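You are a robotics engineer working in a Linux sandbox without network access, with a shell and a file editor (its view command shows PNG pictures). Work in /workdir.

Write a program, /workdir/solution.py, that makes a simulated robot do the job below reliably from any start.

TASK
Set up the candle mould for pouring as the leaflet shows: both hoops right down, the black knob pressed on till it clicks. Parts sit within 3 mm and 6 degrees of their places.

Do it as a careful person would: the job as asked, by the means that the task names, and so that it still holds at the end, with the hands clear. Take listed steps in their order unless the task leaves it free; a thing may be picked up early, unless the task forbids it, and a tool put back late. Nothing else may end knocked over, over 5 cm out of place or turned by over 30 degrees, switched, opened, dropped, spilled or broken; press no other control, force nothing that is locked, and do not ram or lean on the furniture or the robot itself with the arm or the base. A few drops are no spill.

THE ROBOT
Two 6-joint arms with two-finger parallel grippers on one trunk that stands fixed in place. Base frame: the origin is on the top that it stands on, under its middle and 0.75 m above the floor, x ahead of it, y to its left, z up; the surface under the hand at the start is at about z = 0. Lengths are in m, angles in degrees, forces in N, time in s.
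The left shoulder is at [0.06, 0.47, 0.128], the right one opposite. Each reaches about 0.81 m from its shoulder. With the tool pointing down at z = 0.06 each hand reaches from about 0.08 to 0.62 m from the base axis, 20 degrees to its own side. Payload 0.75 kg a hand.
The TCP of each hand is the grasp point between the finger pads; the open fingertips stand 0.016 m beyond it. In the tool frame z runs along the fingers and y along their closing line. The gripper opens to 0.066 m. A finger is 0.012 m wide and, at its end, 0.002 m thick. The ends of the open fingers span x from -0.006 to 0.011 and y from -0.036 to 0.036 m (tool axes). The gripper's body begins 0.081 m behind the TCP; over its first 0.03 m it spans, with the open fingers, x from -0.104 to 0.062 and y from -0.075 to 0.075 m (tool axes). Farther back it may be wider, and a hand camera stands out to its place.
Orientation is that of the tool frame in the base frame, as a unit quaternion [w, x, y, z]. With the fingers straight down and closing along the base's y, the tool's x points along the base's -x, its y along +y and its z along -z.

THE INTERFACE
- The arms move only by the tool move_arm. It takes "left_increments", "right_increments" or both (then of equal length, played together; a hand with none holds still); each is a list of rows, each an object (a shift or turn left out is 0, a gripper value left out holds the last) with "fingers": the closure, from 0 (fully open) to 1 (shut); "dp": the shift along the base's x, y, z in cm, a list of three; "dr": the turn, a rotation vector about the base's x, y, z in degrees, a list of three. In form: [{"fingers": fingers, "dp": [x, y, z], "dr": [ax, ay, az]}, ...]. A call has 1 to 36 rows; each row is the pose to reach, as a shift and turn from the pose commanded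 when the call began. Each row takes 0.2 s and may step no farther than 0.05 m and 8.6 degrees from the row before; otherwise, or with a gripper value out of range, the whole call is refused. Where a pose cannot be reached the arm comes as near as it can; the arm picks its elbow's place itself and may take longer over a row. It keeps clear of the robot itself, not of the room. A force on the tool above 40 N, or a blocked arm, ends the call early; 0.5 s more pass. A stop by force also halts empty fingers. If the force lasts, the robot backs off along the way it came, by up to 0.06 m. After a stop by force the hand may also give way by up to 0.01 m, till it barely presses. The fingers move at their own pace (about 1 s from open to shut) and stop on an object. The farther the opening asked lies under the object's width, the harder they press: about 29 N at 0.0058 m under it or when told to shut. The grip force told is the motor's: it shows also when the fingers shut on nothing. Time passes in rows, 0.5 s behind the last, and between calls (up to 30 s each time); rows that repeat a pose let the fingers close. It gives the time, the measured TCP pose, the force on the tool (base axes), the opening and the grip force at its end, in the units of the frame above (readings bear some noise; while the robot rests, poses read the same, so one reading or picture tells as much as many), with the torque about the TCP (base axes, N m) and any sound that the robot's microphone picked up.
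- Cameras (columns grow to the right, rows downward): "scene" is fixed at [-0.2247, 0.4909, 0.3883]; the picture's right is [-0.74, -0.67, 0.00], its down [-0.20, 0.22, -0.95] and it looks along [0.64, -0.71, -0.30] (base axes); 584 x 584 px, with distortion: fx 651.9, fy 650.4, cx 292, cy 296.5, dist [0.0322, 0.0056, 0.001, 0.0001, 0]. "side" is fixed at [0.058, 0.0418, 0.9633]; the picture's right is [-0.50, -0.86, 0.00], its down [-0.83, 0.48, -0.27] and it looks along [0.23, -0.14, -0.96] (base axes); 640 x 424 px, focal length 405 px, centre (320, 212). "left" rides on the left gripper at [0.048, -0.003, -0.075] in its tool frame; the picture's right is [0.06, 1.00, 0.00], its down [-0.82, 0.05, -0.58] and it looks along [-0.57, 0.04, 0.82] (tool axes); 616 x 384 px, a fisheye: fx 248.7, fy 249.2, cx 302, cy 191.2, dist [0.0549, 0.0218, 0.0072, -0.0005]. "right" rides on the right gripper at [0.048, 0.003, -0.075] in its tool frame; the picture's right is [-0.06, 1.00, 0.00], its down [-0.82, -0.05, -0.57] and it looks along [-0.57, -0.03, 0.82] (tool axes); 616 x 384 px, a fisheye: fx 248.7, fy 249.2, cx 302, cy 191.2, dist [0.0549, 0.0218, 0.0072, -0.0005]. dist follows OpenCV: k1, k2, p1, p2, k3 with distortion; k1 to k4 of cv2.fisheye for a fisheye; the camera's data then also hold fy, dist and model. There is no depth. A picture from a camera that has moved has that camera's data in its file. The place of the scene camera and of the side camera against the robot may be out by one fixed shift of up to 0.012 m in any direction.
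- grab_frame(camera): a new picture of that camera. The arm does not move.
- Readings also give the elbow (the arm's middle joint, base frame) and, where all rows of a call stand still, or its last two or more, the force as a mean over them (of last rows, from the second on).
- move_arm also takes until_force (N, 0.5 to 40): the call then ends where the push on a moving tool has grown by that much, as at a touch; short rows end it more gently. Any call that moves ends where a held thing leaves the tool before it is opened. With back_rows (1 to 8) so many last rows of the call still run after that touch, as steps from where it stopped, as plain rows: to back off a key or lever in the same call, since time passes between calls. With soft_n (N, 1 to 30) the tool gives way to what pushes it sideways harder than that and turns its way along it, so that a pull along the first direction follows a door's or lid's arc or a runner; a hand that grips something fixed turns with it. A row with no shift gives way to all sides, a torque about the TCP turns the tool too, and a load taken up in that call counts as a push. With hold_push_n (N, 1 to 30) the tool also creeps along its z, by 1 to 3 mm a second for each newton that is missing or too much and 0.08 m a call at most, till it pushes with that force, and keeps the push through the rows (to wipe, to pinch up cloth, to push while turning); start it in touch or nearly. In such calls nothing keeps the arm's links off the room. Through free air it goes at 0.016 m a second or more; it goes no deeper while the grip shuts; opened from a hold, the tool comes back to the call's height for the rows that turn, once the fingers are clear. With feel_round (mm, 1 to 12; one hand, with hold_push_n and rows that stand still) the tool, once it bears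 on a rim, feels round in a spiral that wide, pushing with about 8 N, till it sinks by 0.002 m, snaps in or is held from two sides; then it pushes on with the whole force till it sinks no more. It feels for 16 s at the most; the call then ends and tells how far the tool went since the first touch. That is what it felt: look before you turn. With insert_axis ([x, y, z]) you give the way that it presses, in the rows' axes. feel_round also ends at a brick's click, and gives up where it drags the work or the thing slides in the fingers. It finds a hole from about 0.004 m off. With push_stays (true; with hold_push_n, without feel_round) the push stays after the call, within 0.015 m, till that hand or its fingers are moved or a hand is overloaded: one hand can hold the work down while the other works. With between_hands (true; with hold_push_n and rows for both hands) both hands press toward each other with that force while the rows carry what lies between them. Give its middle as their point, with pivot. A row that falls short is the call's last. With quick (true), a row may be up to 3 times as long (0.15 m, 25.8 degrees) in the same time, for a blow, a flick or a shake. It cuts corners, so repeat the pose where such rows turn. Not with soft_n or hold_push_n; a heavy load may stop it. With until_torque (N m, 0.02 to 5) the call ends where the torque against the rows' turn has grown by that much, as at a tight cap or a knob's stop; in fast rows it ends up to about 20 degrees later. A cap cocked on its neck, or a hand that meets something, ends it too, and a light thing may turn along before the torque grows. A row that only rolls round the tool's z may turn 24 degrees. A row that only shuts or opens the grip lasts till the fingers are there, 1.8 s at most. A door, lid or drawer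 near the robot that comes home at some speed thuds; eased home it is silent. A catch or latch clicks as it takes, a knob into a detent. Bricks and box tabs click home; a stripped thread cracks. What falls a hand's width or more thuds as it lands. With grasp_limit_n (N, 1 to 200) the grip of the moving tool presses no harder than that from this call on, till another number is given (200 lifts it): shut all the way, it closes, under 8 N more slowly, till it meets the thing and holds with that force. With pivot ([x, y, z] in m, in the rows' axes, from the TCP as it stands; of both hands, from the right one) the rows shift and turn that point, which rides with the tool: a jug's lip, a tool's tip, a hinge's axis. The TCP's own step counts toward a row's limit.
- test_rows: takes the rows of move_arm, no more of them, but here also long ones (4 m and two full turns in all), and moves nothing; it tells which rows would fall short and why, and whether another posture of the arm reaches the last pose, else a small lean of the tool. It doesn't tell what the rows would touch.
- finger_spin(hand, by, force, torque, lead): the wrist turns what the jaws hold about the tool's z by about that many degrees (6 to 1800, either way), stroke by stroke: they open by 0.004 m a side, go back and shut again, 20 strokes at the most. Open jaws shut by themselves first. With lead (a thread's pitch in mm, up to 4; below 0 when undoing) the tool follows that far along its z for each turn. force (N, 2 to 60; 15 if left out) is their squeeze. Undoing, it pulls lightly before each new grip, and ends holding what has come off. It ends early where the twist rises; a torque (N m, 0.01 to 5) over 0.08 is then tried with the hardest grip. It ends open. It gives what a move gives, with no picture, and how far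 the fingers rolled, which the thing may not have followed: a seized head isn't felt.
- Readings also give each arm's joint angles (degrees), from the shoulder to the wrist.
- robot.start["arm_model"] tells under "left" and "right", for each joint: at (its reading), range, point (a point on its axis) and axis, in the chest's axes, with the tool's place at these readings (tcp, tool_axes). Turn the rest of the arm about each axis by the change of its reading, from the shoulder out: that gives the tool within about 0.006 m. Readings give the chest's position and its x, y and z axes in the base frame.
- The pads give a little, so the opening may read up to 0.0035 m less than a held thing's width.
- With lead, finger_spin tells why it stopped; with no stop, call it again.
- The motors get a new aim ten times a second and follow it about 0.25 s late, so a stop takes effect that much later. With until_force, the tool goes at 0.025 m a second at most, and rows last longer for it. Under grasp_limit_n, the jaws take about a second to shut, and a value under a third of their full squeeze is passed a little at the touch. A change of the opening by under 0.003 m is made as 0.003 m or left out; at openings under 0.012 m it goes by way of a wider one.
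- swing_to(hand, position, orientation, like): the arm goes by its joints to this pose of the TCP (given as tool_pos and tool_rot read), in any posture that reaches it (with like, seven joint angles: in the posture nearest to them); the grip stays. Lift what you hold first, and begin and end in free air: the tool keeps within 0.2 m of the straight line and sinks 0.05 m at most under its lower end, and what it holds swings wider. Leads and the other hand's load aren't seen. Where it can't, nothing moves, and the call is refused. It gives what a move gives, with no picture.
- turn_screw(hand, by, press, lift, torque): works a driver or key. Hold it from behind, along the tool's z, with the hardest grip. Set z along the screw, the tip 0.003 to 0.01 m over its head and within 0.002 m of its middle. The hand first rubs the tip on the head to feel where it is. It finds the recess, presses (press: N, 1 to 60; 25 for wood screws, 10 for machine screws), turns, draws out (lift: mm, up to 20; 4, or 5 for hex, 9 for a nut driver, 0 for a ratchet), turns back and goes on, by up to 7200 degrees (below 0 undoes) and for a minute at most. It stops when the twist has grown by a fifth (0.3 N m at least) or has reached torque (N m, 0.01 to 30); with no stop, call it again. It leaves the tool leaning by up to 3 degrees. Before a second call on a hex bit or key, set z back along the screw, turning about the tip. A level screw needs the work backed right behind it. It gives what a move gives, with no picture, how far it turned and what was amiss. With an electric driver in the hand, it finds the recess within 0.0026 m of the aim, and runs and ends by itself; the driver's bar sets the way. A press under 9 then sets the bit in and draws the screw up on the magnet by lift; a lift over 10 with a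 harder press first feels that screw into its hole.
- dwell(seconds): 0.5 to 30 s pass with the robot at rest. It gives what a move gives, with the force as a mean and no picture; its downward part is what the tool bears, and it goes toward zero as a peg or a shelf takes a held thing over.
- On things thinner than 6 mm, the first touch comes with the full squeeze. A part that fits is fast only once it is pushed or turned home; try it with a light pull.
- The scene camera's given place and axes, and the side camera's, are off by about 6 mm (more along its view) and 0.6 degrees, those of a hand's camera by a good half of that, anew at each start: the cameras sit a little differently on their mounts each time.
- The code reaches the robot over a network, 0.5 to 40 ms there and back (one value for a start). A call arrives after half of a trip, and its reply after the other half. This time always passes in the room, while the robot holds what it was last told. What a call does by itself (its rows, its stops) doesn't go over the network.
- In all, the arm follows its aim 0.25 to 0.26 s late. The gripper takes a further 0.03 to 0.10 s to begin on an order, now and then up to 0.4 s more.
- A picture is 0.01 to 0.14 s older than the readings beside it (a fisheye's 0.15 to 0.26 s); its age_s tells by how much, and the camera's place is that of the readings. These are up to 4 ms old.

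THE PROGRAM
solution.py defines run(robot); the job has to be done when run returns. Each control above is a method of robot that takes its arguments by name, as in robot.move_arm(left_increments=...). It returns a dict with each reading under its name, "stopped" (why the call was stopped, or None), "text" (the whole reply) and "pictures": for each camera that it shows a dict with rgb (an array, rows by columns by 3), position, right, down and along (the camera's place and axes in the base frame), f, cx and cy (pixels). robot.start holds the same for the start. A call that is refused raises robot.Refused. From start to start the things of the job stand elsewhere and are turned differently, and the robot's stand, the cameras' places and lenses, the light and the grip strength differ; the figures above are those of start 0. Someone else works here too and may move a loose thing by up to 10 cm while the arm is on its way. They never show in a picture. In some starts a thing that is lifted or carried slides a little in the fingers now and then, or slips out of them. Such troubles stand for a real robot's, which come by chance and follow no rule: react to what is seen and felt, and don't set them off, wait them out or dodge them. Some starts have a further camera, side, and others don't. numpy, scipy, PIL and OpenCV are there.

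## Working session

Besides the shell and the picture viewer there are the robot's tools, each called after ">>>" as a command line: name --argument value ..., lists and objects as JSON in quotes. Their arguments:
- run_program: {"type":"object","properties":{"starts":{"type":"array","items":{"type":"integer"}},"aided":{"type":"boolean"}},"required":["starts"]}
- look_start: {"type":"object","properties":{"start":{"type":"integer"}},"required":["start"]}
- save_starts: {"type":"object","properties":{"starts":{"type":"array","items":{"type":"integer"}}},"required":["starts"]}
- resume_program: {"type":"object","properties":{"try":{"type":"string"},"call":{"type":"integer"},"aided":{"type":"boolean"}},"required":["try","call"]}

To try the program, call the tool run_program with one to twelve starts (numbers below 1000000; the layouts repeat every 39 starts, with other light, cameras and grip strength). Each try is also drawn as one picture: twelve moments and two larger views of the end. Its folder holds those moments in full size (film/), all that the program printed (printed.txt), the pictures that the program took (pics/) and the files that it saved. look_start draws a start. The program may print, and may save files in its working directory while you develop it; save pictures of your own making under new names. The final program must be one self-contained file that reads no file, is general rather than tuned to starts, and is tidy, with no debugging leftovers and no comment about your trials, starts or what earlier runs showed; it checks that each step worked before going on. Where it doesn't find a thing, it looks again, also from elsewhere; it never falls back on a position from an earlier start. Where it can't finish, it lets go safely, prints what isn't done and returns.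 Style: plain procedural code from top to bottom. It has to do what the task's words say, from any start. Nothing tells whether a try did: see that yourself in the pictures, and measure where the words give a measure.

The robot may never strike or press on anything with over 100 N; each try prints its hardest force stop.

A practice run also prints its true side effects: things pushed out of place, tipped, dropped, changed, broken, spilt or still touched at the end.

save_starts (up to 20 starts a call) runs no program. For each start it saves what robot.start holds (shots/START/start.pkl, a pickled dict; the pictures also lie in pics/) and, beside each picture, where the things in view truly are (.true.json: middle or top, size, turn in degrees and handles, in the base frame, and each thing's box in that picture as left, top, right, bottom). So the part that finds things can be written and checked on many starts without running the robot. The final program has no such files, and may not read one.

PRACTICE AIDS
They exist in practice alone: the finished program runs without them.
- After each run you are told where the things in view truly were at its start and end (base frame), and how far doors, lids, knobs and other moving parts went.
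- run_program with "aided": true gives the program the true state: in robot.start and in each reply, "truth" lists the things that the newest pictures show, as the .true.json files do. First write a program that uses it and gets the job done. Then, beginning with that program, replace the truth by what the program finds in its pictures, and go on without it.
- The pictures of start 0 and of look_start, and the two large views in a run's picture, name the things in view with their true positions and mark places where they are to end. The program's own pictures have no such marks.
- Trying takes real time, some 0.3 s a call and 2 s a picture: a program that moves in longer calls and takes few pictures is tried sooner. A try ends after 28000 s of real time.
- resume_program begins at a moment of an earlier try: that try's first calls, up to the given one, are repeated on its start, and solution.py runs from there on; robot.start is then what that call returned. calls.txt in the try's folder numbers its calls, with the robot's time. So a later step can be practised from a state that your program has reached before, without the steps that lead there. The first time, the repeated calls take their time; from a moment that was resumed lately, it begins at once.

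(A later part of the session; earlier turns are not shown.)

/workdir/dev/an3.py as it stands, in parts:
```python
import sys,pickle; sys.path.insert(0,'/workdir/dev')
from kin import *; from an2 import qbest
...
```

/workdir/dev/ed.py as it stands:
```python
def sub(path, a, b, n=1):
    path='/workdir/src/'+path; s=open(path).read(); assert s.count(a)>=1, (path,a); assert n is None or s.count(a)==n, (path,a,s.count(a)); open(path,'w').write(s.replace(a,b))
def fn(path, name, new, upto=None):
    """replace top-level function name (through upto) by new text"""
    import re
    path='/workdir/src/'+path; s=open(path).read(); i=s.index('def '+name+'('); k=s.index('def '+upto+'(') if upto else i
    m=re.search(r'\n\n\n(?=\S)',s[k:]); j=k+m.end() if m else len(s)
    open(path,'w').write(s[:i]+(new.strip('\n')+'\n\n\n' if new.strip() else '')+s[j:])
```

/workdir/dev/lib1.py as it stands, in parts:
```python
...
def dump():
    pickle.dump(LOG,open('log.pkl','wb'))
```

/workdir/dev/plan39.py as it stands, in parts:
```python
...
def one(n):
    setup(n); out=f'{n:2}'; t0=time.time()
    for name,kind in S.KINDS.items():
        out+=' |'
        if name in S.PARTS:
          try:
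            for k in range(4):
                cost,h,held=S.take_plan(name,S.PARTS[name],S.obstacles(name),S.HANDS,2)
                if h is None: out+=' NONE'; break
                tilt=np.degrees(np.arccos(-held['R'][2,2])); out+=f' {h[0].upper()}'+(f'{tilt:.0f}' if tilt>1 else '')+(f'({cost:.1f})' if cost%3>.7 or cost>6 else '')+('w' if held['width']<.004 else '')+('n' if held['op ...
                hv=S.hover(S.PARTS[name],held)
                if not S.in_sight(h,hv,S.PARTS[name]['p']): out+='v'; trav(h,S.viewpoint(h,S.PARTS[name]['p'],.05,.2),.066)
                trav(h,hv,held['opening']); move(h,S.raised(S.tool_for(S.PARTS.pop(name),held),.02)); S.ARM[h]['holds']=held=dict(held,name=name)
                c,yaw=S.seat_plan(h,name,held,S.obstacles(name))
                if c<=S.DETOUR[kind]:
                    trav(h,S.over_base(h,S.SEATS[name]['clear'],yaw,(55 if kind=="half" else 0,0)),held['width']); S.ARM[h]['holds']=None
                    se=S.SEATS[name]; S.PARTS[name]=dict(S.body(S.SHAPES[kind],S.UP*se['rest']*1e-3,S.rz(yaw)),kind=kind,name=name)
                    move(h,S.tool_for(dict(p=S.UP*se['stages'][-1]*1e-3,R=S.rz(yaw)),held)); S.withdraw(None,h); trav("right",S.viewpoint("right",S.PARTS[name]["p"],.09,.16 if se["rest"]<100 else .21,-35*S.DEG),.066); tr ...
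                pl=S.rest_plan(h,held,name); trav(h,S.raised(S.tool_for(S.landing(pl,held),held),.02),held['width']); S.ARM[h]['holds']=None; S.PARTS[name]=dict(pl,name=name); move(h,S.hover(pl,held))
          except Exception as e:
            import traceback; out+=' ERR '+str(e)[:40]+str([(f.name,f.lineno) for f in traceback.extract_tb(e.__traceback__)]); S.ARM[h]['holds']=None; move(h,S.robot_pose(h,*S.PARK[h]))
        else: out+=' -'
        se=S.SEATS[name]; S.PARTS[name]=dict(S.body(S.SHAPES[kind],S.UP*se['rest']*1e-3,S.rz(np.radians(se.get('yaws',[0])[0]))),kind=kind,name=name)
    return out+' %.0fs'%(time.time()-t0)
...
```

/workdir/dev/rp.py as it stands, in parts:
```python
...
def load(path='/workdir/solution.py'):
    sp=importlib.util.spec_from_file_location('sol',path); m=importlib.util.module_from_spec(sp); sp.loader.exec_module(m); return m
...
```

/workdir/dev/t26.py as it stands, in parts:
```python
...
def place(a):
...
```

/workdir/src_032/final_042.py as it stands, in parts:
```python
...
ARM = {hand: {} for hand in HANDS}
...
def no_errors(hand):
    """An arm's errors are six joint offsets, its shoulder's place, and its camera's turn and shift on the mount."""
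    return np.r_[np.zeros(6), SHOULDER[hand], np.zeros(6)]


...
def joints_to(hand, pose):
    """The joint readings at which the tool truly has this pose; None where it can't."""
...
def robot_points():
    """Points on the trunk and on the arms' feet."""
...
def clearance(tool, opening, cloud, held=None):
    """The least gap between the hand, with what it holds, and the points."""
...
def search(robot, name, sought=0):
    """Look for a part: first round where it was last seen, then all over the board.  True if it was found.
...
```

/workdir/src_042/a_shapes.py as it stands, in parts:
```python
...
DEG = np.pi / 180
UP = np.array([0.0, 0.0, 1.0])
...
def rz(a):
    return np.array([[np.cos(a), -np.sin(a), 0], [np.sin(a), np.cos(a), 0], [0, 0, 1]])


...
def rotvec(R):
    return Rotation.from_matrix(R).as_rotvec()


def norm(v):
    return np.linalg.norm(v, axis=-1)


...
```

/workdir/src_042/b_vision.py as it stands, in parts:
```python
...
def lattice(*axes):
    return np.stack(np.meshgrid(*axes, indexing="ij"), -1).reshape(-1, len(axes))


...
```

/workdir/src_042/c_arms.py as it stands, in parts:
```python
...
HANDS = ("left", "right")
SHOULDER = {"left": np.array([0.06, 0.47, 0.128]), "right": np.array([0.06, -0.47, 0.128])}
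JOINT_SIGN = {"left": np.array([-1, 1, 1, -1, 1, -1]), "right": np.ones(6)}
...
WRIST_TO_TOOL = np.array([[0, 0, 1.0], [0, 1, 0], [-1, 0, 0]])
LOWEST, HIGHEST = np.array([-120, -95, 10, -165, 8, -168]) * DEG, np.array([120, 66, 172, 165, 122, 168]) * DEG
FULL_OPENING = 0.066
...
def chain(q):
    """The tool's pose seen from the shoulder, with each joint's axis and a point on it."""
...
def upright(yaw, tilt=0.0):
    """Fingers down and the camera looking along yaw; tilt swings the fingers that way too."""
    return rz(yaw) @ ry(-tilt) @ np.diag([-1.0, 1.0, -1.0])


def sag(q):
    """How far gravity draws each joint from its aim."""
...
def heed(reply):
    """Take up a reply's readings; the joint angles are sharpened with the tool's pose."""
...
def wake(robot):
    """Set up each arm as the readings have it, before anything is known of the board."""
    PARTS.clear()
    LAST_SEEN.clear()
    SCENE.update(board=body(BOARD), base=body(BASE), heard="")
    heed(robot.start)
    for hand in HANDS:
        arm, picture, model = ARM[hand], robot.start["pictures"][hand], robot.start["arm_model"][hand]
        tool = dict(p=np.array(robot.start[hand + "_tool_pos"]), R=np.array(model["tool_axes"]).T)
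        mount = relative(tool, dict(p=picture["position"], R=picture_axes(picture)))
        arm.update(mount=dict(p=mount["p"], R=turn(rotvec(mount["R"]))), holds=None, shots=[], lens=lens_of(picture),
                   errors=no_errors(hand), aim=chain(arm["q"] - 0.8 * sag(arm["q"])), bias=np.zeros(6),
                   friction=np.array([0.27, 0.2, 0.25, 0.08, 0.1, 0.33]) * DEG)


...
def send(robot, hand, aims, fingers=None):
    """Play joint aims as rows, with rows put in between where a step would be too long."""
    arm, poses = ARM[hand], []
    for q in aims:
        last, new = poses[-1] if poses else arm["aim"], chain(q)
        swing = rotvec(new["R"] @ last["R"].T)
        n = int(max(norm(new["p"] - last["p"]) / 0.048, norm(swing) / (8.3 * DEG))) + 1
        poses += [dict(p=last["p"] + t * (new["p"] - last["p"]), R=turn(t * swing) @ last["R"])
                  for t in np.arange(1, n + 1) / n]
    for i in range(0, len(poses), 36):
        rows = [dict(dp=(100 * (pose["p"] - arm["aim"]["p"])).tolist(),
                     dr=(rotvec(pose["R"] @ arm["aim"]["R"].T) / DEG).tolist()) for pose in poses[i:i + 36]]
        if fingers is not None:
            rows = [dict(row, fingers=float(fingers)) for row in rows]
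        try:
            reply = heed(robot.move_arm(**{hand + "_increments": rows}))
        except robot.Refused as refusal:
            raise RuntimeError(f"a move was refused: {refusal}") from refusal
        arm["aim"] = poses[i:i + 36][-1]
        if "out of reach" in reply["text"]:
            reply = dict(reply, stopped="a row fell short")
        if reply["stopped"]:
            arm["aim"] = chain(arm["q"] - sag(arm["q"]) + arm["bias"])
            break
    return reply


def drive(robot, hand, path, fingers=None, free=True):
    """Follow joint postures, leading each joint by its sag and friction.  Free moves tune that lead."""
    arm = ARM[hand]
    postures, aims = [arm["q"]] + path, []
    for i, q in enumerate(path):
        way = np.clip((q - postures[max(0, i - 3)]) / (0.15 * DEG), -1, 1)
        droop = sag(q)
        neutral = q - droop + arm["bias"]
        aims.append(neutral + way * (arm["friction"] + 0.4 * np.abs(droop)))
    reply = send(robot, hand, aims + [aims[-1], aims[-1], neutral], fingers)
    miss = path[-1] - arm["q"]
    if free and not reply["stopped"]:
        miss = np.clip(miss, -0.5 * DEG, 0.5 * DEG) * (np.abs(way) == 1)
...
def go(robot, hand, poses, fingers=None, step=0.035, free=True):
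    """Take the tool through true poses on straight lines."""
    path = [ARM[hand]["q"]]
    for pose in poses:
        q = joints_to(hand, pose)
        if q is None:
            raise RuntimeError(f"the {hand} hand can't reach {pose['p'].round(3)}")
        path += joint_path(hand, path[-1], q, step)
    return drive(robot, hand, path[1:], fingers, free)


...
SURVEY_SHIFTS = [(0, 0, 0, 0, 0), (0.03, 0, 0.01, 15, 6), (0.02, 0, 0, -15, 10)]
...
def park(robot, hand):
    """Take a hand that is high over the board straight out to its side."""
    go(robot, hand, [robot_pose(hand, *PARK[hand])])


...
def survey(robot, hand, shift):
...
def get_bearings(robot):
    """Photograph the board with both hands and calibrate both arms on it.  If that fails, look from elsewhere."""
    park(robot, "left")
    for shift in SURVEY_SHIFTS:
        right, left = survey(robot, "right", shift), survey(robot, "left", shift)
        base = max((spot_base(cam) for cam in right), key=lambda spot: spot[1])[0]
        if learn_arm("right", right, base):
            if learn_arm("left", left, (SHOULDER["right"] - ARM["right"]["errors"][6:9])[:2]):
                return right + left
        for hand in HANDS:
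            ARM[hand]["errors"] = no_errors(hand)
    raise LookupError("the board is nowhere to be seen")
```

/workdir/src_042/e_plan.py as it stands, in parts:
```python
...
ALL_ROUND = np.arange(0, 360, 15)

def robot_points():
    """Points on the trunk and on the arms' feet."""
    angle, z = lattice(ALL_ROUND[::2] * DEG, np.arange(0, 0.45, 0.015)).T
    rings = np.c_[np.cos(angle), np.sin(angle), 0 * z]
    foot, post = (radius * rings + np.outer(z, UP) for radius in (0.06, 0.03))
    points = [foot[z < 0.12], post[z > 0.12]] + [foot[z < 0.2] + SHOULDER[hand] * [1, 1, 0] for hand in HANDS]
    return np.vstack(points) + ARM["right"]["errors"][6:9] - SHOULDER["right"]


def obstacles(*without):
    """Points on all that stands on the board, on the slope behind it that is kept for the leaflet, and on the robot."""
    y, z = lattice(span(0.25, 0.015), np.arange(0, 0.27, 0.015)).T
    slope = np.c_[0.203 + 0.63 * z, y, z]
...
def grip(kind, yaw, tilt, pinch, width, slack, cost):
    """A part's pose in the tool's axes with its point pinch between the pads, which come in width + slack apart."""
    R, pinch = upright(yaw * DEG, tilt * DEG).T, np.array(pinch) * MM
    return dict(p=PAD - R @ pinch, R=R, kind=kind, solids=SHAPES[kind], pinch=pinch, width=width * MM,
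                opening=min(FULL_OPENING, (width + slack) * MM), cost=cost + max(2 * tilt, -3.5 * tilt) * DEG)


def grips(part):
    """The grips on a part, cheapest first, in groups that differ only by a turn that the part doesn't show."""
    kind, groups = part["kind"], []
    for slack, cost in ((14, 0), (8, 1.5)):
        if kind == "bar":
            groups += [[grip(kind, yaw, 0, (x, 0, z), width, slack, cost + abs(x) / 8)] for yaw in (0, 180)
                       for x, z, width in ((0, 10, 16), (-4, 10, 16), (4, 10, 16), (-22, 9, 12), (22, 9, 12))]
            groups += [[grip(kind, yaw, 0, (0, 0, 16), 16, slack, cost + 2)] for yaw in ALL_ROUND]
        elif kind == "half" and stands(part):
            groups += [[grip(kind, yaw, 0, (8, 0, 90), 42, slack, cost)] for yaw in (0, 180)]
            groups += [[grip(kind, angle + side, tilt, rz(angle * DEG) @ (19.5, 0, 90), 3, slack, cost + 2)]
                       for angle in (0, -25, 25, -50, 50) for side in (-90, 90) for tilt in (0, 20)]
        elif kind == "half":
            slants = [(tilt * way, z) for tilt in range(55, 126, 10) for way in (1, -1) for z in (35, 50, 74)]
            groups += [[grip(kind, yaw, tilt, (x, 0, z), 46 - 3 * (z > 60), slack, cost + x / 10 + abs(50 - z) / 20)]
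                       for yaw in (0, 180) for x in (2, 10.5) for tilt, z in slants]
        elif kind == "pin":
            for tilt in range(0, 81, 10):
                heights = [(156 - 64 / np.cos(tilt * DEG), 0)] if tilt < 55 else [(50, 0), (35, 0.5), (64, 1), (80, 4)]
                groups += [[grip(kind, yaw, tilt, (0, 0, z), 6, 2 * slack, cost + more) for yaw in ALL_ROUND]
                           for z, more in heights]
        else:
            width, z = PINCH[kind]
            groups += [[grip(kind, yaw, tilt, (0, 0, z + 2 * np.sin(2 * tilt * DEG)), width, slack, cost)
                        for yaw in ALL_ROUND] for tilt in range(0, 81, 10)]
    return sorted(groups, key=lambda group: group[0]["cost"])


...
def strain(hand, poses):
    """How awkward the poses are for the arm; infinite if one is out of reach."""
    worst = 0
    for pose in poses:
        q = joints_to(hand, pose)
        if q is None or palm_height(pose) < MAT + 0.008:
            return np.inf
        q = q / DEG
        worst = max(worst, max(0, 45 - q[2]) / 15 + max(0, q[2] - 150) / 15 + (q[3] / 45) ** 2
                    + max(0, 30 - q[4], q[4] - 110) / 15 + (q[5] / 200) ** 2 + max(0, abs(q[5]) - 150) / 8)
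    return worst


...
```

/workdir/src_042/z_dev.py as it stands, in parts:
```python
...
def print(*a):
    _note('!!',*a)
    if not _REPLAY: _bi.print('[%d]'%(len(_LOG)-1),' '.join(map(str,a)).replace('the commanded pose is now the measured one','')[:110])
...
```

```bash
cd /workdir; cat runs/044_start429/notes.txt | cut -c1-700; python3 - <<'PY'
import pickle,numpy as np
L=pickle.load(open('runs/044_start429/log.pkl','rb'))
for n,k,r in L: print(n, np.round(r['left_tool_pos'],3), r['left_joint angles'])
print(L[0][2]['arm_model']['left']['range'], L[0][2]['arm_model']['right']['range'])
PY
grep -n "call \|==\|take" runs/044_start430/notes.txt | cut -c1-300; grep -h "out of reach\|clear of" runs/*/notes.txt | sed 's/call [0-9]*//' | cut -c1-330 | sed 's/[0-9.]\+/N/g' | sort | uniq -c | sort -rn | head -20
```

```text
  call 1 ['stops so far: 1', 'stopped in row 29 (left hand): the arm was blocked; the commanded pose is now the measured one']
!! pin: the left arm was stopped: stopped in row 29 (left hand): the arm was blocked; the commanded pose is now the measured one
  call 2 ['left hand out of reach, approached as far as the arm can: row 1 (row 1: joint 3, 5 at its end (1 is at the shoulder); short by 0.009 m and 0.0 degrees)', 'stops so far: 1']
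!! clearing up: the left arm was stopped: a row fell short
  call 3 ['left hand out of reach, approached as far as the arm can: row 1 (row 1: joint 3, 5 at its end (1 is at the shoulder); short by 0.009 m and 0.0 degrees)', 'stops so far: 1']
!! clearing up: the left arm was stopped: a row fell short
  call 4 ['left hand out of reach, approached as far as the arm can: row 1 (row 1: joint 3, 5 at its end (1 is at the shoulder); short by 0.01 m and 0.0 degrees)', 'stops so far: 1']
!! clearing up: the left arm was stopped: a row fell short
  call 5 ['left hand out of reach, approached as far as the arm can: row 1 (row 1: joint 3, 5 at its end (1 is at the shoulder); short by 0.009 m and 0.0 degrees)', 'stops so far: 1']
!! clearing up: the left arm was stopped: a row fell short
!! Not done: pin, first half, second half, large hoop, small hoop, collar, bar, knob
cpu 1 s, calls 5, pictures 0
start [ 0.287 -0.006  0.219] [64.4, 50.2, 0.0, 11.0, 0.1, 120.0, 64.0]
move_arm [0.407 0.099 0.264] [46.8, 49.5, 0.0, 2.1, 0.5, 126.8, 41.8]
move_arm [0.407 0.099 0.264] [46.8, 49.6, 0.0, 2.1, 0.5, 126.8, 41.8]
move_arm [0.407 0.099 0.264] [46.8, 49.6, 0.0, 2.0, 0.5, 126.8, 41.8]
move_arm [0.407 0.099 0.264] [46.8, 49.6, 0.0, 2.0, 0.5, 126.8, 41.8]
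move_arm [0.407 0.099 0.264] [46.8, 49.6, 0.0, 2.0, 0.5, 126.8, 41.8]
[[-175.0, 175.0], [-104.0, 70.0], [0.0, 0.0], [2.0, 178.0], [-175.0, 175.0], [-105.0, 126.0], [-175.0, 175.0]] [[-175.0, 175.0], [-104.0, 70.0], [0.0, 0.0], [2.0, 178.0], [-175.0, 175.0], [-105.0, 126.0], [-175.0, 175.0]]
3:== pin (call 25, pic 11)
4:  take pin 0.73 right tilt 20 open 34 pinch (0.0 0.0 87.9) (114.9 205.7 8.9)
9:== pin (call 31, pic 13)
14:== pin (call 40, pic 14)
16:== first half (call 44, pic 16)
17:  take first half 0.37 right tilt 0 open 56 pinch (8.0 0.0 90.0) (-109.5 4.5 9.0)
22:== first half (call 51, pic 18)
28:== first half (call 61, pic 20)
30:== second half (call 65, pic 22)
31:  take second half 3.10 left tilt 0 open 56 pinch (8.0 0.0 90.0) (-40.8 287.0 9.0)
36:== second half (call 72, pic 24)
40:== second half (call 78, pic 25)
41:  take second half 0.34 right tilt 0 open 56 pinch (8.0 0.0 90.0) (-119.5 220.2 9.0)
46:== second half (call 86, pic 27)
52:== second half (call 96, pic 29)
54:== large hoop (call 100, pic 31)
55:  take large hoop 0.10 right tilt 0 open 66 pinch (0.0 0.0 14.0) (-116.5 -84.3 9.0)
60:== large hoop (call 107, pic 33)
69:== large hoop (call 119, pic 35)
71:== small hoop (call 123, pic 37)
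72:  take small hoop 0.55 right tilt 0 open 66 pinch (0.0 0.0 11.0) (-139.1 -174.9 9.1)
77:== small hoop (call 129, pic 39)
85:== small hoop (call 140, pic 41)
87:== collar (call 144, pic 43)
88:  take collar 0.05 right tilt 0 open 66 pinch (0.0 0.0 17.0) (120.2 -15.7 9.1)
93:== collar (call 150, pic 45)
99:== collar (call 163, pic 47)
101:== bar (call 167, pic 49)
102:  take bar 0.14 right tilt 0 open 30 pinch (0.0 0.0 10.0) (119.9 -250.9 10.1)
107:== bar (call 174, pic 51)
114:== bar (call 184, pic 52)
116:== knob (call 188, pic 54)
117:  take knob 0.73 right tilt 20 open 34 pinch (0.0 0.0 13.3) (92.5 276.3 9.0)
122:== knob (call 196, pic 56)
127:  call 206 ['heard: snap']
130:== knob (call 209, pic 57)
132:== bar (call 213, pic 59)
     94    ['right hand out of reach, approached as far as the arm can: row N (row N: joint N at its end (N is at the shoulder); short by N m and N degrees)']
     42    ["right hand out of reach, approached as far as the arm can: row N (row N: the arm would meet the robot's body; short by N m and N degrees)"]
     18    ['right hand out of reach, approached as far as the arm can: row N (row N: the arm is stretched; short by N m and N degrees)']
     13    ['right hand out of reach, approached as far as the arm can: row N (row N: joint N, N at its end (N is at the shoulder); short by N m and N degrees)']
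      4    ['left hand out of reach, approached as far as the arm can: row N (row N: joint N, N at its end (N is at the shoulder); short by N m and N degrees)', 'stops so far: N']
      1    ["right hand out of reach, approached as far as the arm can: row N (row N: the arm can't take that pose from this posture; short by N m and N degrees)"]
```

```bash
cd /workdir; cat > solution.py <<'PY'
import numpy as np
def run(robot):
    s=robot.start
    print(s['right_tool_pos'], s['right_tool_rot'], s['right_joint angles'], s['right_opening'])
    print([l for l in s['text'].split('\n') if not l.startswith(('t:','left_','right_','chest'))])
    r=robot.test_rows(right_increments=[dict(dp=[0,0,-z]) for z in (0.5,1,1.5,2,3,4)])
    print(r.keys()); print(r['text'][:900])
PY
sed -n '125,150p' runs/041_start430/calls.txt | tr '\n' ';'
```

```text
125 306.7 s move_arm;126 308.1 s move_arm;127 310.0 s move_arm;128 312.3 s move_arm;129 314.6 s move_arm;130 316.5 s move_arm;131 318.4 s move_arm;132 319.7 s move_arm;133 323.7 s move_arm;134 327.4 s move_arm;135 327.4 s grab_frame;136 333.7 s move_arm;137 333.7 s grab_frame;138 338.6 s move_arm;139 338.6 s grab_frame;140 340.4 s move_arm;141 341.7 s move_arm;142 345.4 s move_arm;143 349.5 s move_arm;144 349.6 s grab_frame;145 351.4 s move_arm;146 352.7 s move_arm;147 356.2 s move_arm;148 360.4 s move_arm;149 360.4 s grab_frame;150 362.2 s move_arm;
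```

>>> resume_program --try "041_start430" --call 140

```text
start 430: the program ran to its end; ended at 340 s after 1 calls; force stops 0; side effects: none; picture: runs/045_start430/film.png
truly, at the start (base frame, m): wick pin middle [0.43, -0.009, 0.087], turned -45.0 degrees; mould half middle [0.286, 0.071, 0.059], turned -8.0 degrees; mould half middle [0.196, -0.203, 0.059], turned 141.0 degrees; large hoop middle [0.198, -0.299, 0.017], turned -140.0 degrees; small hoop middle [0.176, -0.39, 0.017], turned -95.0 degrees; pouring collar middle [0.436, -0.23, 0.023], turned -32.0 degrees; centring bar middle [0.436, -0.467, 0.016], turned -50.0 degrees; wick knob middle [0.407, 0.062, 0.02], turned -43.0 degrees; tea towel middle [0.372, 0.4, 0.003], its own corners [[0.486, 0.567, 0.001], [0.481, 0.565, 0.003], [0.482, 0.559, 0.004], [0.482, 0.554, 0.006]], 26% lying open; mould base middle [0.315, -0.215, 0.022], turned -90.0 degrees; mould kit board middle [0.335, -0.215, 0.011], turned -90.0 degrees
truly, at the end (base frame, m): wick pin middle [0.315, -0.215, 0.093], turned -60.0 degrees; mould half middle [0.315, -0.203, 0.075], turned 90.0 degrees; mould half middle [0.315, -0.227, 0.075], turned -90.0 degrees; large hoop middle [0.315, -0.215, 0.043], turned 174.0 degrees; small hoop middle [0.176, -0.39, 0.017], turned -95.0 degrees; pouring collar middle [0.436, -0.23, 0.023], turned -32.0 degrees; centring bar middle [0.436, -0.467, 0.016], turned -50.0 degrees; wick knob middle [0.407, 0.062, 0.02], turned -43.0 degrees; mould base middle [0.315, -0.215, 0.022], turned -90.0 degrees; mould kit board middle [0.335, -0.215, 0.011], turned -90.0 degrees; tea towel middle [0.372, 0.4, 0.003], its own corners [[0.486, 0.567, 0.001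], [0.481, 0.565, 0.003], [0.482, 0.559, 0.004], [0.482, 0.554, 0.006]], 26% lying open
[0.181, -0.389, 0.0393] [0.02, -0.41, 0.912, -0.004] [35.0, -31.1, 0.0, 157.2, -1.1, 51.8, -12.8] 0.0657
["right hand out of reach, approached as far as the arm can: row 6 (row 6: the arm would meet the robot's body; short by 0.004 m and 0.0 degrees)", "right joints allow a turn about the tool's z of: [20.0, 0.0]"]
dict_keys(['stopped', 'text', 'right hand would fall short', 'pictures'])
right hand would fall short: row 1, 2, 3, 4, 5, 6 (row 1: the arm would meet the robot's body; short by 0.004 m and 0.0 degrees; no clear posture reaches the last pose from here; it does with the tool turned by [-22.0, 20.0, -1.0] degrees about the base axes)
```

```bash
cd /workdir; cat src/[a-c]_*.py > solution.py; cat >> solution.py <<'PY'


def run(robot):
    import pickle, re
    s = robot.start
    w, x, y, z = s["right_tool_rot"]
    p0, R0 = np.array(s["right_tool_pos"]), Rotation.from_quat([x, y, z, w]).as_matrix()
    out = []
    rs = np.arange(0.25, 0.076, -0.005)
    for fingers in (0.0,):
        for az in (0, 45):
            for h, tilt in ((0.03, 0), (0.045, 0), (0.07, 0), (0.11, 0), (0.16, 0), (0.03, 20), (0.07, 20), (0.11, 20), (0.03, 40), (0.07, 40)):
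                for yaw in range(-165, 166, 15):
                    if az == 45 and (tilt or h > 0.05):
                        continue
                    R = upright((az + yaw) * DEG, tilt * DEG)
                    P = [SHOULDER["right"] * [1, 1, 0] + rz(az * DEG)[:, 0] * r + UP * h for r in rs]
                    rows = [dict(dp=(100 * (p - p0)).tolist(), dr=(rotvec(R @ R0.T) / DEG).tolist(), fingers=fingers) for p in P]
                    try:
                        r = robot.test_rows(right_increments=rows)
                        out.append((az, h, tilt, yaw, r["text"]))
                    except robot.Refused as e:
                        out.append((az, h, tilt, yaw, "REFUSED " + str(e)))
    pickle.dump(out, open("probe.pkl", "wb"))
    print(len(out), out[0], out[11])
PY
```

```text
(no output)
```

>>> run_program --starts '[430]' --aided true

```text
start 430: the program ran to its end; ended at 3 s after 276 calls; force stops 0; side effects: none; picture: runs/046_start430/film.png
truly, at the start (base frame, m): wick pin middle [0.43, -0.009, 0.087], turned -45.0 degrees; mould half middle [0.286, 0.071, 0.059], turned -8.0 degrees; mould half middle [0.196, -0.203, 0.059], turned 141.0 degrees; large hoop middle [0.198, -0.299, 0.017], turned -140.0 degrees; small hoop middle [0.176, -0.39, 0.017], turned -95.0 degrees; pouring collar middle [0.436, -0.23, 0.023], turned -32.0 degrees; centring bar middle [0.436, -0.467, 0.016], turned -50.0 degrees; wick knob middle [0.407, 0.062, 0.02], turned -43.0 degrees; tea towel middle [0.372, 0.4, 0.003], its own corners [[0.486, 0.567, 0.001], [0.481, 0.565, 0.003], [0.482, 0.559, 0.004], [0.482, 0.554, 0.006]], 26% lying open; mould base middle [0.315, -0.215, 0.022], turned -90.0 degrees; mould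 kit board middle [0.335, -0.215, 0.011], turned -90.0 degrees
truly, at the end (base frame, m): wick pin middle [0.43, -0.009, 0.087], turned -45.0 degrees; mould half middle [0.286, 0.071, 0.059], turned -8.0 degrees; mould half middle [0.196, -0.203, 0.059], turned 141.0 degrees; large hoop middle [0.198, -0.299, 0.017], turned -140.0 degrees; small hoop middle [0.176, -0.39, 0.017], turned -95.0 degrees; pouring collar middle [0.436, -0.23, 0.023], turned -32.0 degrees; centring bar middle [0.436, -0.467, 0.016], turned -50.0 degrees; wick knob middle [0.407, 0.062, 0.02], turned -43.0 degrees; tea towel middle [0.372, 0.4, 0.003], its own corners [[0.486, 0.567, 0.001], [0.481, 0.565, 0.003], [0.482, 0.559, 0.004], [0.482, 0.554, 0.006]], 26% lying open; mould base middle [0.315, -0.215, 0.022], turned -90.0 degrees; mould kit board middle [0.335, -0.215, 0.011], turned -90.0 degrees
276 (0, 0.03, 0, -165, "right hand would fall short: row 23, 24, 25, 26, 27, 28, 29, 30, 31, 32, 33, 34, 35 (row 23: the arm would meet the robot's body; short by 0.006 m and 0.0 degrees; no clear posture reaches the last pose from here)") (0, 0.03, 0, 0, "right hand would fall short: row 24, 25, 26, 27, 28, 29, 30, 31, 32, 33, 34, 35 (row 24: the arm would meet the robot's body; short by 0.004 m and 0.0 degrees; no clear posture reaches the last pose from here)")
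```

```bash
cd /workdir; cp src_032/final_042.py solution.py; cat dev/rp.py | head -40; cat > dev/t53.py <<'PY'
import pickle,re,numpy as np,importlib.util,sys
spec=importlib.util.spec_from_file_location('S','/workdir/solution.py'); S=importlib.util.module_from_spec(spec); spec.loader.exec_module(S)
out=pickle.load(open('/workdir/runs/046_start430/probe.pkl','rb'))
rs=np.arange(0.25,0.076,-0.005)
for h in S.HANDS: S.ARM[h]['errors']=S.no_errors(h)
cloud=S.robot_points()
from collections import defaultdict
T=defaultdict(list)
for az,h,tilt,yaw,text in out:
    m=re.search(r'\(row (\d+): ([^;]*);',text)
    lim=rs[int(m[1])-1] if m else 0; why=m[2] if m else ''
    tag='b' if 'body' in why else 'j' if 'joint' in why else 's' if why else '-'
    R=S.upright((az+yaw)*S.DEG,tilt*S.DEG); mine=0
    for r in np.arange(0.25,0.07,-0.001):
        pose=dict(p=S.SHOULDER['right']*[1,1,0]+S.rz(az*S.DEG)[:,0]*r+S.UP*h,R=R)
        if S.joints_to('right',pose) is None or S.clearance(pose,0.066,cloud)<0.0015: mine=r; break
    T[az,h,tilt].append('%3.0f%s%3.0f'%(lim*1e3,tag,mine*1e3) if (yaw+165)%30==15 or abs(yaw)==165 else None)
print(' '*16,' '.join('%7d'%y for y in range(-165,166,15) if (y+165)%30==15 or abs(y)==165))
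for k,v in T.items(): print('%-16s'%str(k),' '.join(x for x in v if x))
PY
python3 dev/t53.py
```

```text
import pickle,sys,os,numpy as np,cv2,importlib.util
from PIL import Image
np.set_printoptions(precision=2,suppress=True,linewidth=200)
os.environ['REPLAY']='1'
def load(path='/workdir/solution.py'):
    sp=importlib.util.spec_from_file_location('sol',path); m=importlib.util.module_from_spec(sp); sp.loader.exec_module(m); return m
class End(BaseException): pass
class Fake:
    Refused=type('Refused',(Exception,),{})
    def __init__(s,run): s.L=pickle.load(open(f'/workdir/runs/{run}/log.pkl','rb')); s.start=s.L[0][2]; s.i=0
    def __getattr__(s,n):
        def call(**k):
            s.i+=1
            if s.i>=len(s.L) or s.L[s.i][0]!=n: print('replay ends at',s.i,n); raise End()
            return s.L[s.i][2]
        return call
def draw(cam,sets,s=2,box=None,gamma=0.8,text=''):
    x0,y0,x1,y1=box or (0,0,616,384)
    im=(255*(np.clip(cam['img'][y0:y1,x0:x1],0,255)/255.)**gamma).astype(np.uint8)
    im=cv2.resize(im,None,fx=s,fy=s,interpolation=cv2.INTER_CUBIC)
    for uv,col in sets:
        for u,v in uv:
            if abs(u)<2000 and abs(v)<2000: cv2.circle(im,(int(((u-x0+.5)*s-.5)*16),int(((v-y0+.5)*s-.5)*16)),10,col,-1,cv2.LINE_AA,4)
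    cv2.putText(im,text,(4,14),0,.5,(255,255,0),1,cv2.LINE_AA)
    return im
def tile(ims,cols,out='/workdir/pics/m.png'):
    w=max(i.shape[1] for i in ims);h=max(i.shape[0] for i in ims)
    W=np.zeros((h*((len(ims)+cols-1)//cols),w*min(cols,len(ims)),3),np.uint8)
    for k,im in enumerate(ims): W[(k//cols)*h:(k//cols)*h+im.shape[0],(k%cols)*w:(k%cols)*w+im.shape[1]]=im if im.ndim==3 else im[...,None]
    Image.fromarray(W).save(out)
                    -165    -150    -120     -90     -60     -30       0      30      60      90     120     150     165
(0, 0.03, 0)     140b169 155b181 165b157 165b136 170b148 160b142 135b127 160b142 165b148 165b136 170b157 155b181 145b169
(0, 0.045, 0)    135b169 150b181 160b157 165b136 165b148 150b142 125b127 150b142 160b148 165b136 165b157 150b181 140b169
(0, 0.07, 0)     125b169 135b181 150b157 150b136 155b148 140b142 120b127 140b142 150b148 155b136 150b157 140b181 130b169
(0, 0.11, 0)       0-169  80b181  95b157  95b136  95b148  85b142   0-127  85b142 100b148  95b136  90b157   0-181   0-169
(0, 0.16, 0)       0- 84   0- 96   0-107   0-120   0-105   0- 95   0-  0   0- 95   0-105   0-120   0-107   0- 96   0- 84
(0, 0.03, 20)    125b250 135b148 160b148 165b136 175b157 175b188 185b174 180b188 180b157 165b136 160b148 140b148 125b250
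(0, 0.07, 20)    120b250 135b149 145b148 155b136 160b157 150b184 125b167 145b184 155b157 155b136 150b148 135b149 125b250
(0, 0.11, 20)      0-250  80b 85  95b109 100b135 110b157 105b173   0-158 100b173 100b157 100b135 100b109  80b 85   0-250
(0, 0.03, 40)    125b250 130b196 150b122 175b136 200b157 200b222 205b250 200b222 205b157 175b136 150b122 135b196 125b250
(0, 0.07, 40)    125b250 135b156 145b122 160b136 165b157 165b213 165b232 160b213 170b157 160b136 145b122 135b156 130b250
(45, 0.03, 0)    135b171 145b184 175b155 170b134 180b155 160b140 135b125 150b140 175b155 170b134 175b155 250j184 250j171
(45, 0.045, 0)   130b171 140b184 170b155 170b134 170b155 150b140 125b125 140b140 170b155 170b134 170b155 250j184 250j171
```

```bash
cd /workdir; cat > dev/t54.py <<'PY'
import pickle,re,numpy as np
from rp import load
from scipy.optimize import least_squares
S=load()
out=pickle.load(open('/workdir/runs/046_start430/probe.pkl','rb'))
rs=np.arange(0.25,0.076,-0.005); D=[]
for az,h,tilt,yaw,text in out:
    m=re.search(r'\(row (\d+): ([^;]*);',text)
    if m and 'body' in m[2] and rs[int(m[1])-1]>0.11: D.append((az,h,tilt,yaw,rs[int(m[1])-1]+0.0025))
def gap(x,az,h,tilt,yaw,r):
    a,b,c,zc=x[:4]
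    R=S.upright((az+yaw)*S.DEG,tilt*S.DEG); p=S.rz(az*S.DEG)[:,0]*r+S.UP*h
    X=(np.outer(np.linspace(0,zc,6),S.UP)-p)@R
    return S.norm(X-np.clip(X,[-a,-b,-0.2],[a,b,-c])).min()
f=least_squares(lambda x:[gap(x,*d)-x[4] for d in D],[.042,.073,.081,.1,.095]); print(f.x*1e3,len(D),np.percentile(f.fun*1e3,[0,5,50,95,100]))
for x in ([.04,.075,.081,.1],[.045,.075,.081,.1],[.035,.07,.081,.1]):
    def g(az,h,tilt,yaw,r):
        R=S.upright((az+yaw)*S.DEG,tilt*S.DEG); p=S.rz(az*S.DEG)[:,0]*r+S.UP*h; X=(S.UP*x[3]-p)@R
        return S.norm(X-np.clip(X,[-x[0],-x[1],-0.2],[x[0],x[1],-x[2]]))
    G=np.array([g(*d) for d in D])*1e3; print(x,np.percentile(G,[0,5,50,95,100]))
    for t in (0,20,40): print('  tilt',t,np.percentile([v for v,d in zip(G,D) if d[2]==t],[0,50,100]), [round(v) for v,d in zip(G,D) if d[2]==t and d[3]==0])
import json,glob
for n in list(range(39))+[429,430]:
    T={}
    for f in glob.glob(f'/workdir/shots/{n}/pics/*.true.json'):
        j=json.load(open(f))
        for t in (j if isinstance(j,list) else j.get('things',j)):
            T[t['name'],tuple(np.round(t['centre'],2))]=np.array(t['centre'])
    L=sorted((np.hypot(p[0]-.06,p[1]+.47),k[0]) for k,p in T.items() if p[2]<.1)
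    if L[0][0]<0.2 or n in (0,1): print(n,[(round(a,3),b) for a,b in L[:2]],[p for k,p in T.items() if k[0]=='mould base'])
PY
cd dev; python3 t54.py
```

```text
[  0.41  32.18  40.3   28.64 150.57] 204 [-12.38  -9.01  -0.62  10.89  25.67]
[0.04, 0.075, 0.081, 0.1] [ 48.92  68.54  95.12 127.79 160.19]
  tilt 0 [ 81.84  93.24 103.06] [98, 91, 97, 98, 91]
  tilt 20 [ 67.07  96.45 128.09] [112, 70]
  tilt 40 [ 48.92 105.18 160.19] [74, 69]
[0.045, 0.075, 0.081, 0.1] [ 43.97  63.54  92.01 124.51 157.83]
  tilt 0 [ 79.44  90.85 100.91] [93, 86, 93, 93, 86]
  tilt 20 [ 63.08  96.06 124.78] [107, 65]
  tilt 40 [ 43.97 104.99 157.83] [69, 64]
[0.035, 0.07, 0.081, 0.1] [ 54.69  73.86 100.52 131.35 162.66]
  tilt 0 [ 88.42  98.43 108.04] [103, 96, 101, 103, 96]
  tilt 20 [ 73.86 101.45 131.49] [117, 75]
  tilt 40 [ 54.69 110.93 162.66] [79, 74]
0 [(np.float64(0.303), 'large hoop'), (np.float64(0.354), 'small hoop')] [array([ 0.36, -0.12,  0.02])]
1 [(np.float64(0.141), 'small hoop'), (np.float64(0.22), 'large hoop')] [array([ 0.32, -0.21,  0.02])]
3 [(np.float64(0.185), 'small hoop'), (np.float64(0.242), 'large hoop')] [array([ 0.32, -0.12,  0.02])]
16 [(np.float64(0.193), 'small hoop'), (np.float64(0.301), 'large hoop')] [array([ 0.36, -0.12,  0.02])]
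31 [(np.float64(0.167), 'small hoop'), (np.float64(0.28), 'large hoop')] [array([ 0.32, -0.17,  0.02])]
430 [(np.float64(0.141), 'small hoop'), (np.float64(0.22), 'large hoop')] [array([ 0.32, -0.21,  0.02])]
```

```bash
cd /workdir; cat > dev/t55.py <<'PY'
import pickle,re,numpy as np
from rp import load
S=load()
out=pickle.load(open('/workdir/runs/046_start430/probe.pkl','rb'))
rs=np.arange(0.25,0.076,-0.005); D=[]
for az,h,tilt,yaw,text in out:
    m=re.search(r'\(row (\d+): ([^;]*);',text)
    if m and 'body' in m[2] and rs[int(m[1])-1]>0.11: D.append((az,h,tilt,yaw,rs[int(m[1])-1]+0.005))
def cloud(prof):
    a=np.radians(np.arange(0,360,10)); return np.vstack([np.c_[r*np.cos(a),r*np.sin(a),0*a+z] for r,H in prof for z in np.arange(0,H+1e-6,0.01)])
def lim(C,az,h,tilt,yaw):
    R=S.upright((az+yaw)*S.DEG,tilt*S.DEG)
    for r in np.arange(0.27,0.07,-0.002):
        if S.clearance(dict(p=S.rz(az*S.DEG)[:,0]*r+S.UP*h,R=R),0.066,C)<0.0015: return r
    return 0
for prof in ([(.06,.2)],[(.06,.2),(.1,.07)],[(.06,.2),(.105,.08)],[(.06,.2),(.1,.09)],[(.06,.2),(.11,.07),(.09,.1)],[(.06,.2),(.1,.11)],[(.085,.2)],[(.095,.2)]):
    C=cloud(prof); E=np.array([lim(C,*d[:4])-d[4] for d in D])*1e3
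    print(prof,np.percentile(E,[0,5,25,50,75,100]).round(), 'yaw0:',[round(e) for e,d in zip(E,D) if d[3]==0], 'worst',[D[i][:4] for i in np.argsort(E)[:3]])
PY
cd dev; python3 t55.py
```

```text
[(0.06, 0.2)] [-60. -40. -25. -14.   8.  77.] yaw0: [-14, -4, 1, -14, 40, 42, 66, -14, -4] worst [(0, 0.03, 40, 75), (0, 0.03, 40, -75), (0, 0.03, 40, 60)]
[(0.06, 0.2), (0.1, 0.07)] [-28. -18. -13.  -8.   8.  77.] yaw0: [-14, -4, 1, -4, 40, 42, 66, -14, -4] worst [(0, 0.03, 40, 75), (0, 0.03, 40, -75), (0, 0.07, 40, 75)]
[(0.06, 0.2), (0.105, 0.08)] [-16. -14.  -8.  -3.   8.  77.] yaw0: [-14, -4, 1, 4, 40, 42, 66, -14, -4] worst [(45, 0.03, 0, -45), (0, 0.03, 40, 75), (45, 0.03, 0, -30)]
[(0.06, 0.2), (0.1, 0.09)] [-20. -18.  -9.  -3.  13.  77.] yaw0: [-14, -4, 1, 2, 40, 42, 66, -14, -4] worst [(45, 0.03, 0, -45), (0, 0.03, 0, -30), (0, 0.03, 0, -45)]
[(0.06, 0.2), (0.11, 0.07), (0.09, 0.1)] [-14.  -8.  -3.   1.  14.  77.] yaw0: [16, -4, 1, 6, 40, 42, 66, 16, -4] worst [(0, 0.07, 40, 150), (0, 0.07, 40, -150), (0, 0.07, 40, 75)]
[(0.06, 0.2), (0.1, 0.11)] [-19. -11.  -3.   8.  28.  77.] yaw0: [26, 36, 1, 6, 56, 42, 66, 26, 36] worst [(0, 0.07, 40, 165), (0, 0.03, 40, 150), (0, 0.03, 40, 75)]
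[(0.085, 0.2)] [-34. -15.   0.  12.  32. 101.] yaw0: [12, 22, 27, 10, 66, 60, 90, 12, 22] worst [(0, 0.03, 40, 75), (0, 0.03, 40, -75), (0, 0.03, 40, 60)]
[(0.095, 0.2)] [-24.  -5.  10.  23.  43. 105.] yaw0: [22, 32, 37, 20, 76, 60, 100, 22, 32] worst [(0, 0.03, 40, 75), (0, 0.03, 40, -75), (0, 0.03, 40, 60)]
```

```bash
cd /workdir; ./build.sh; cd dev; (time python3 plan39.py > /tmp/plan_before.txt) 2>&1 | grep real; cd ..; cat > /tmp/e1.py <<'PY'
import sys; sys.path.insert(0,'/workdir/dev')
from ed import *
sub('c_arms.py','np.array([-120, -95, 10, -165, 8, -168])','np.array([-120, -95, 18, -165, 8, -168])')
sub('c_arms.py','''                   friction=np.array([0.27, 0.2, 0.25, 0.08, 0.1, 0.33]) * DEG)''',
'''                   friction=np.array([0.27, 0.2, 0.25, 0.08, 0.1, 0.33]) * DEG, balked=[])''')
sub('c_arms.py','''    if reply["stopped"]:
        raise RuntimeError(f"the {hand} arm was stopped: {reply['stopped']}")
    return reply
''','''    if "out of reach" in reply["text"]:
        arm["balked"].append(path[-1])
    if reply["stopped"]:
        raise RuntimeError(f"the {hand} arm was stopped: {reply['stopped']}")
    return reply


def bend_elbow(robot, hand):
    """Bend a stretched arm by its joints.  Led by the tool, its elbow might fold the wrong way."""
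    arm = ARM[hand]
    q = arm["q"] + (26 * DEG - arm["q"][2]) * np.array([0, -0.5, 1, 0, -0.5, 0])
    aim = chain(q - sag(q))
    try:
        reply = heed(robot.swing_to(hand=hand, position=(aim["p"] + SHOULDER[hand]).tolist(),
                                    orientation=np.roll(Rotation.from_matrix(aim["R"]).as_quat(), 1).tolist(),
                                    like=np.insert(q * JOINT_SIGN[hand] / DEG, 2, 0).tolist()))
    except robot.Refused as refusal:
        raise RuntimeError(f"a swing was refused: {refusal}") from refusal
    arm["aim"] = chain(arm["q"] - sag(arm["q"])) if reply["stopped"] else aim
''')
sub('c_arms.py','''    """Take the tool through true poses on straight lines."""
''','''    """Take the tool through true poses on straight lines."""
    if ARM[hand]["q"][2] < 15 * DEG:
        bend_elbow(robot, hand)
''')
sub('c_arms.py','''    park(robot, "left")
    for shift in SURVEY_SHIFTS:
        right, left = survey(robot, "right", shift), survey(robot, "left", shift)
''','''    for shift in SURVEY_SHIFTS:
        try:
            park(robot, "left")
            right, left = survey(robot, "right", shift), survey(robot, "left", shift)
        except RuntimeError as trouble:
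            print(f"looking round: {trouble}")
            continue
''')
fn('e_plan.py','robot_points','''
def robot_points():
    """Points on the trunk, and on the room that each arm keeps free round its own foot."""
    def column(place, heights, radii):
        angle, z = lattice(ALL_ROUND * DEG, np.arange(0, heights[-1], 0.015)).T
        radius = np.interp(z, heights, radii)
        return np.c_[place[0] + radius * np.cos(angle), place[1] + radius * np.sin(angle), z]

    points = [column((0, 0), [0.11, 0.12, 0.45], [0.06, 0.03, 0.03])]
    points += [column(SHOULDER[hand], [0.075, 0.13, 0.2], [0.11, 0.06, 0.06]) for hand in HANDS]
    return np.vstack(points) + ARM["right"]["errors"][6:9] - SHOULDER["right"]
''')
sub('e_plan.py','''            groups += [[grip(kind, yaw, tilt, (0, 0, z + 2 * np.sin(2 * tilt * DEG)), width, slack, cost)
                        for yaw in ALL_ROUND] for tilt in range(0, 81, 10)]''',
'''            groups += [[grip(kind, yaw, tilt, (0, 0, z + 2 * np.sin(2 * abs(tilt) * DEG)), width, slack, cost)
                        for yaw in ALL_ROUND] for tilt in range(-30, 81, 10)]''')
sub('e_plan.py','''    """How awkward the poses are for the arm; infinite if one is out of reach."""''',
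'''    """How awkward the poses are for the arm; more so where it has balked before, and infinite out of its reach."""''')
sub('e_plan.py','''        q = q / DEG
        worst = max(worst, max(0, 45 - q[2]) / 15 + max(0, q[2] - 150) / 15 + (q[3] / 45) ** 2
''','''        balks = sum(np.abs(q - goal).max() < 8 * DEG for goal in ARM[hand]["balked"])
        q = q / DEG
        worst = max(worst, 2 * balks + max(0, 45 - q[2]) / 15 + max(0, q[2] - 150) / 15 + (q[3] / 45) ** 2
''')
PY
python3 /tmp/e1.py && ./build.sh && cd dev && sed -i 's/tilt=np.degrees(np.arccos(-held\[.R.\]\[2,2\]));/tilt=np.degrees(np.arccos(-held["R"][2,2]))*(-1 if held["R"][0,2]<0 else 1);/; s/if tilt>1 else/if abs(tilt)>1 else/' plan39.py && (time python3 plan39.py > /tmp/plan_after.txt) 2>&1 | grep real; diff <(sed 's/ [0-9]*s$//' /tmp/plan_before.txt) <(sed 's/ [0-9]*s$//' /tmp/plan_after.txt) | grep '^[<>]' | sort -k2,2n -s | cut -c1-220
```

```text
real	2m10.892s
real	2m3.394s
<  0 | R10 | L R | R | R | R | R | R(2.2) | L R
>  0 | R-10 | L R | R | R | R | R | R(2.2) | L R
<  1 | R20(0.7) | R | L R | R | R | R | R | R20(0.7)
>  1 | R-20(0.7) | R | L R | R | R20(1.3) | R | R | R-20(0.7)
<  3 | R | R(1.7) | R(2.3) | R | R | R10 | R | R20
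>  3 | R | R(1.7) | R(2.3) | R | R | R-10 | R | R-20 ERR unsupported operand type(s) for +: 'None[('one', 41), ('trav', 25), ('route', 1354), ('tool_of', 647), ('tool_at', 642)]
<  5 | R20(0.7) | L R | L R | R | R | R | R | L R
>  5 | R-20(0.7) | L R | L R | R | R | R | R | L R
<  6 | R30(1.5) | R | L R | R | R | R | R | L R
>  6 | R-30(1.5) | R | L R | R | R | R | R | L R
<  7 | R40(2.4) | R | R | R | R | R | R | L R
>  7 | R-40(2.4) | R | R | R | R | R | R | L R
<  8 | R40(2.5) | L R | R | R | R | R20(0.8) | R | L R
>  8 | R-40(2.5) | L R | R | R | R | R-20(0.8) | R | L R
<  9 | R20(0.7) | L R | R | R | R | R | R(1.9) | L R
>  9 | R-20(0.7) | L R | R | R | R | R | R(1.9) | L R
< 10 | R30(1.1) | R | L R | R | R | R | R | L R
> 10 | R-30(1.1) | R | L R | R | R | R | R | L R
< 11 | R20(0.7) | L R | R | R | R | R | R | L R
> 11 | R-20(0.7) | L R | R | R | R | R | R | L R
< 12 | R20(0.7) | R | L R | R | R | R | R | L R
> 12 | R-20(0.7) | R | L R | R | R | R | R | L R
< 13 | R30(1.5) | R(0.7) | R | R | R | R | R | L R
> 13 | R-30(1.5) | R(0.7) | R | R | R | R | R | L R
< 14 | R80(17.3)v | R | L R | R | R | R | R | L R
> 14 | R-80(17.3)v | R | L R | R | R | R | R | L R
< 15 | R10 | L R | R | R | R | R | R | L R
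> 15 | R-10 | L R | R | R | R | R | R | L R
< 17 | R20(0.7) | L R | R | R | R | R | R | L10 R
> 17 | R-20(0.7) | L R | R | R | R | R | R | L-10 R
< 18 | R20(0.7) | L R | R | R | R | R20(1.1) | R | L R
> 18 | R-20(0.7) | L R | R | R | R | R-20(1.1) | R | L R
< 19 | R20(0.7) | R | L R | R | R | R20(1.0) | R | L R
> 19 | R-20(0.7) | R | L R | R | R | R-20(1.0) | R | L R
< 21 | R30(1.1) | L R | R | R | R | R | R | L R
> 21 | R-30(1.1) | L R | R | R | R | R | R | L R
< 22 | R80(9.6)v | R(1.0) | R | R | R | R | R | L R
> 22 | R-80(9.6)v | R(1.0) | R | R | R | R | R | L R
< 23 | R | L R | R R | R | R | R30(1.9) | R | L R
> 23 | R | L R | R R | R | R | R-30(1.9) | R | L R
< 24 | R30(1.6) | L R | R | R | R | R30(1.8) | R | L R
> 24 | R-30(1.6) | L R | R | R | R | R-30(1.8) | R | L R
< 25 | R10 | R | R | R | R | R | R(0.9) | L R
> 25 | R-10 | R | R | R | R | R | R(0.9) | L R
< 26 | R30(1.1) | R | R | R | R | R | R | L R
> 26 | R-30(1.1) | R | R | R | R | R | R | L R
< 27 | R10 | L R | R R | R | R | R10 | R | L R
> 27 | R-10 | L R | R R | R | R | R-10 | R | L R
< 28 | R20(0.7) | R(1.4) | L R | R | R | R | R | L R
> 28 | R-20(0.7) | R(1.4) | L R | R | R | R | R | L R
< 29 | R20(0.7) | L R | R | R | R | R30(1.1) | R | L R
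> 29 | R-20(0.7) | L R | R | R | R | R-30(1.1) | R | L R
< 30 | R20(0.7) | L R | L R | R | R | R | R | L R
> 30 | R-20(0.7) | L R | L R | R | R | R | R | L R
< 31 | R10 | R | R | R | R | R | R | L R
> 31 | R-10 | R | R | R | R10 | R | R | L R
< 32 | R70(8.1)v | L R | R | R | R | R | R | L R
> 32 | R-70(8.1)v | L R | R | R | R | R | R | L R
< 33 | R10 | R(1.1) | R | R | R | R | R | L R
> 33 | R-10 | R(1.1) | R | R | R | R | R | L R
< 34 | R10 | L R | R | R | R | R40(1.9) | R | L R
> 34 | R-10 | L R | R | R | R | R-40(1.9) | R | L R
< 35 | R20(0.8) | R | L R | R | R | R | R | L R
> 35 | R-20(0.8) | R | L R | R | R | R | R | L R
< 37 | R10 | L R | L R | R | R | R10 | R(2.3) | L R
> 37 | R-10 | L R | L R | R | R | R-10 | R(2.3) | L R
< 38 | R40(2.4) | R(1.5) | L R | R | R | R | R | L R
> 38 | R-40(2.4) | R(1.5) | L R | R | R | R | R | L R
```

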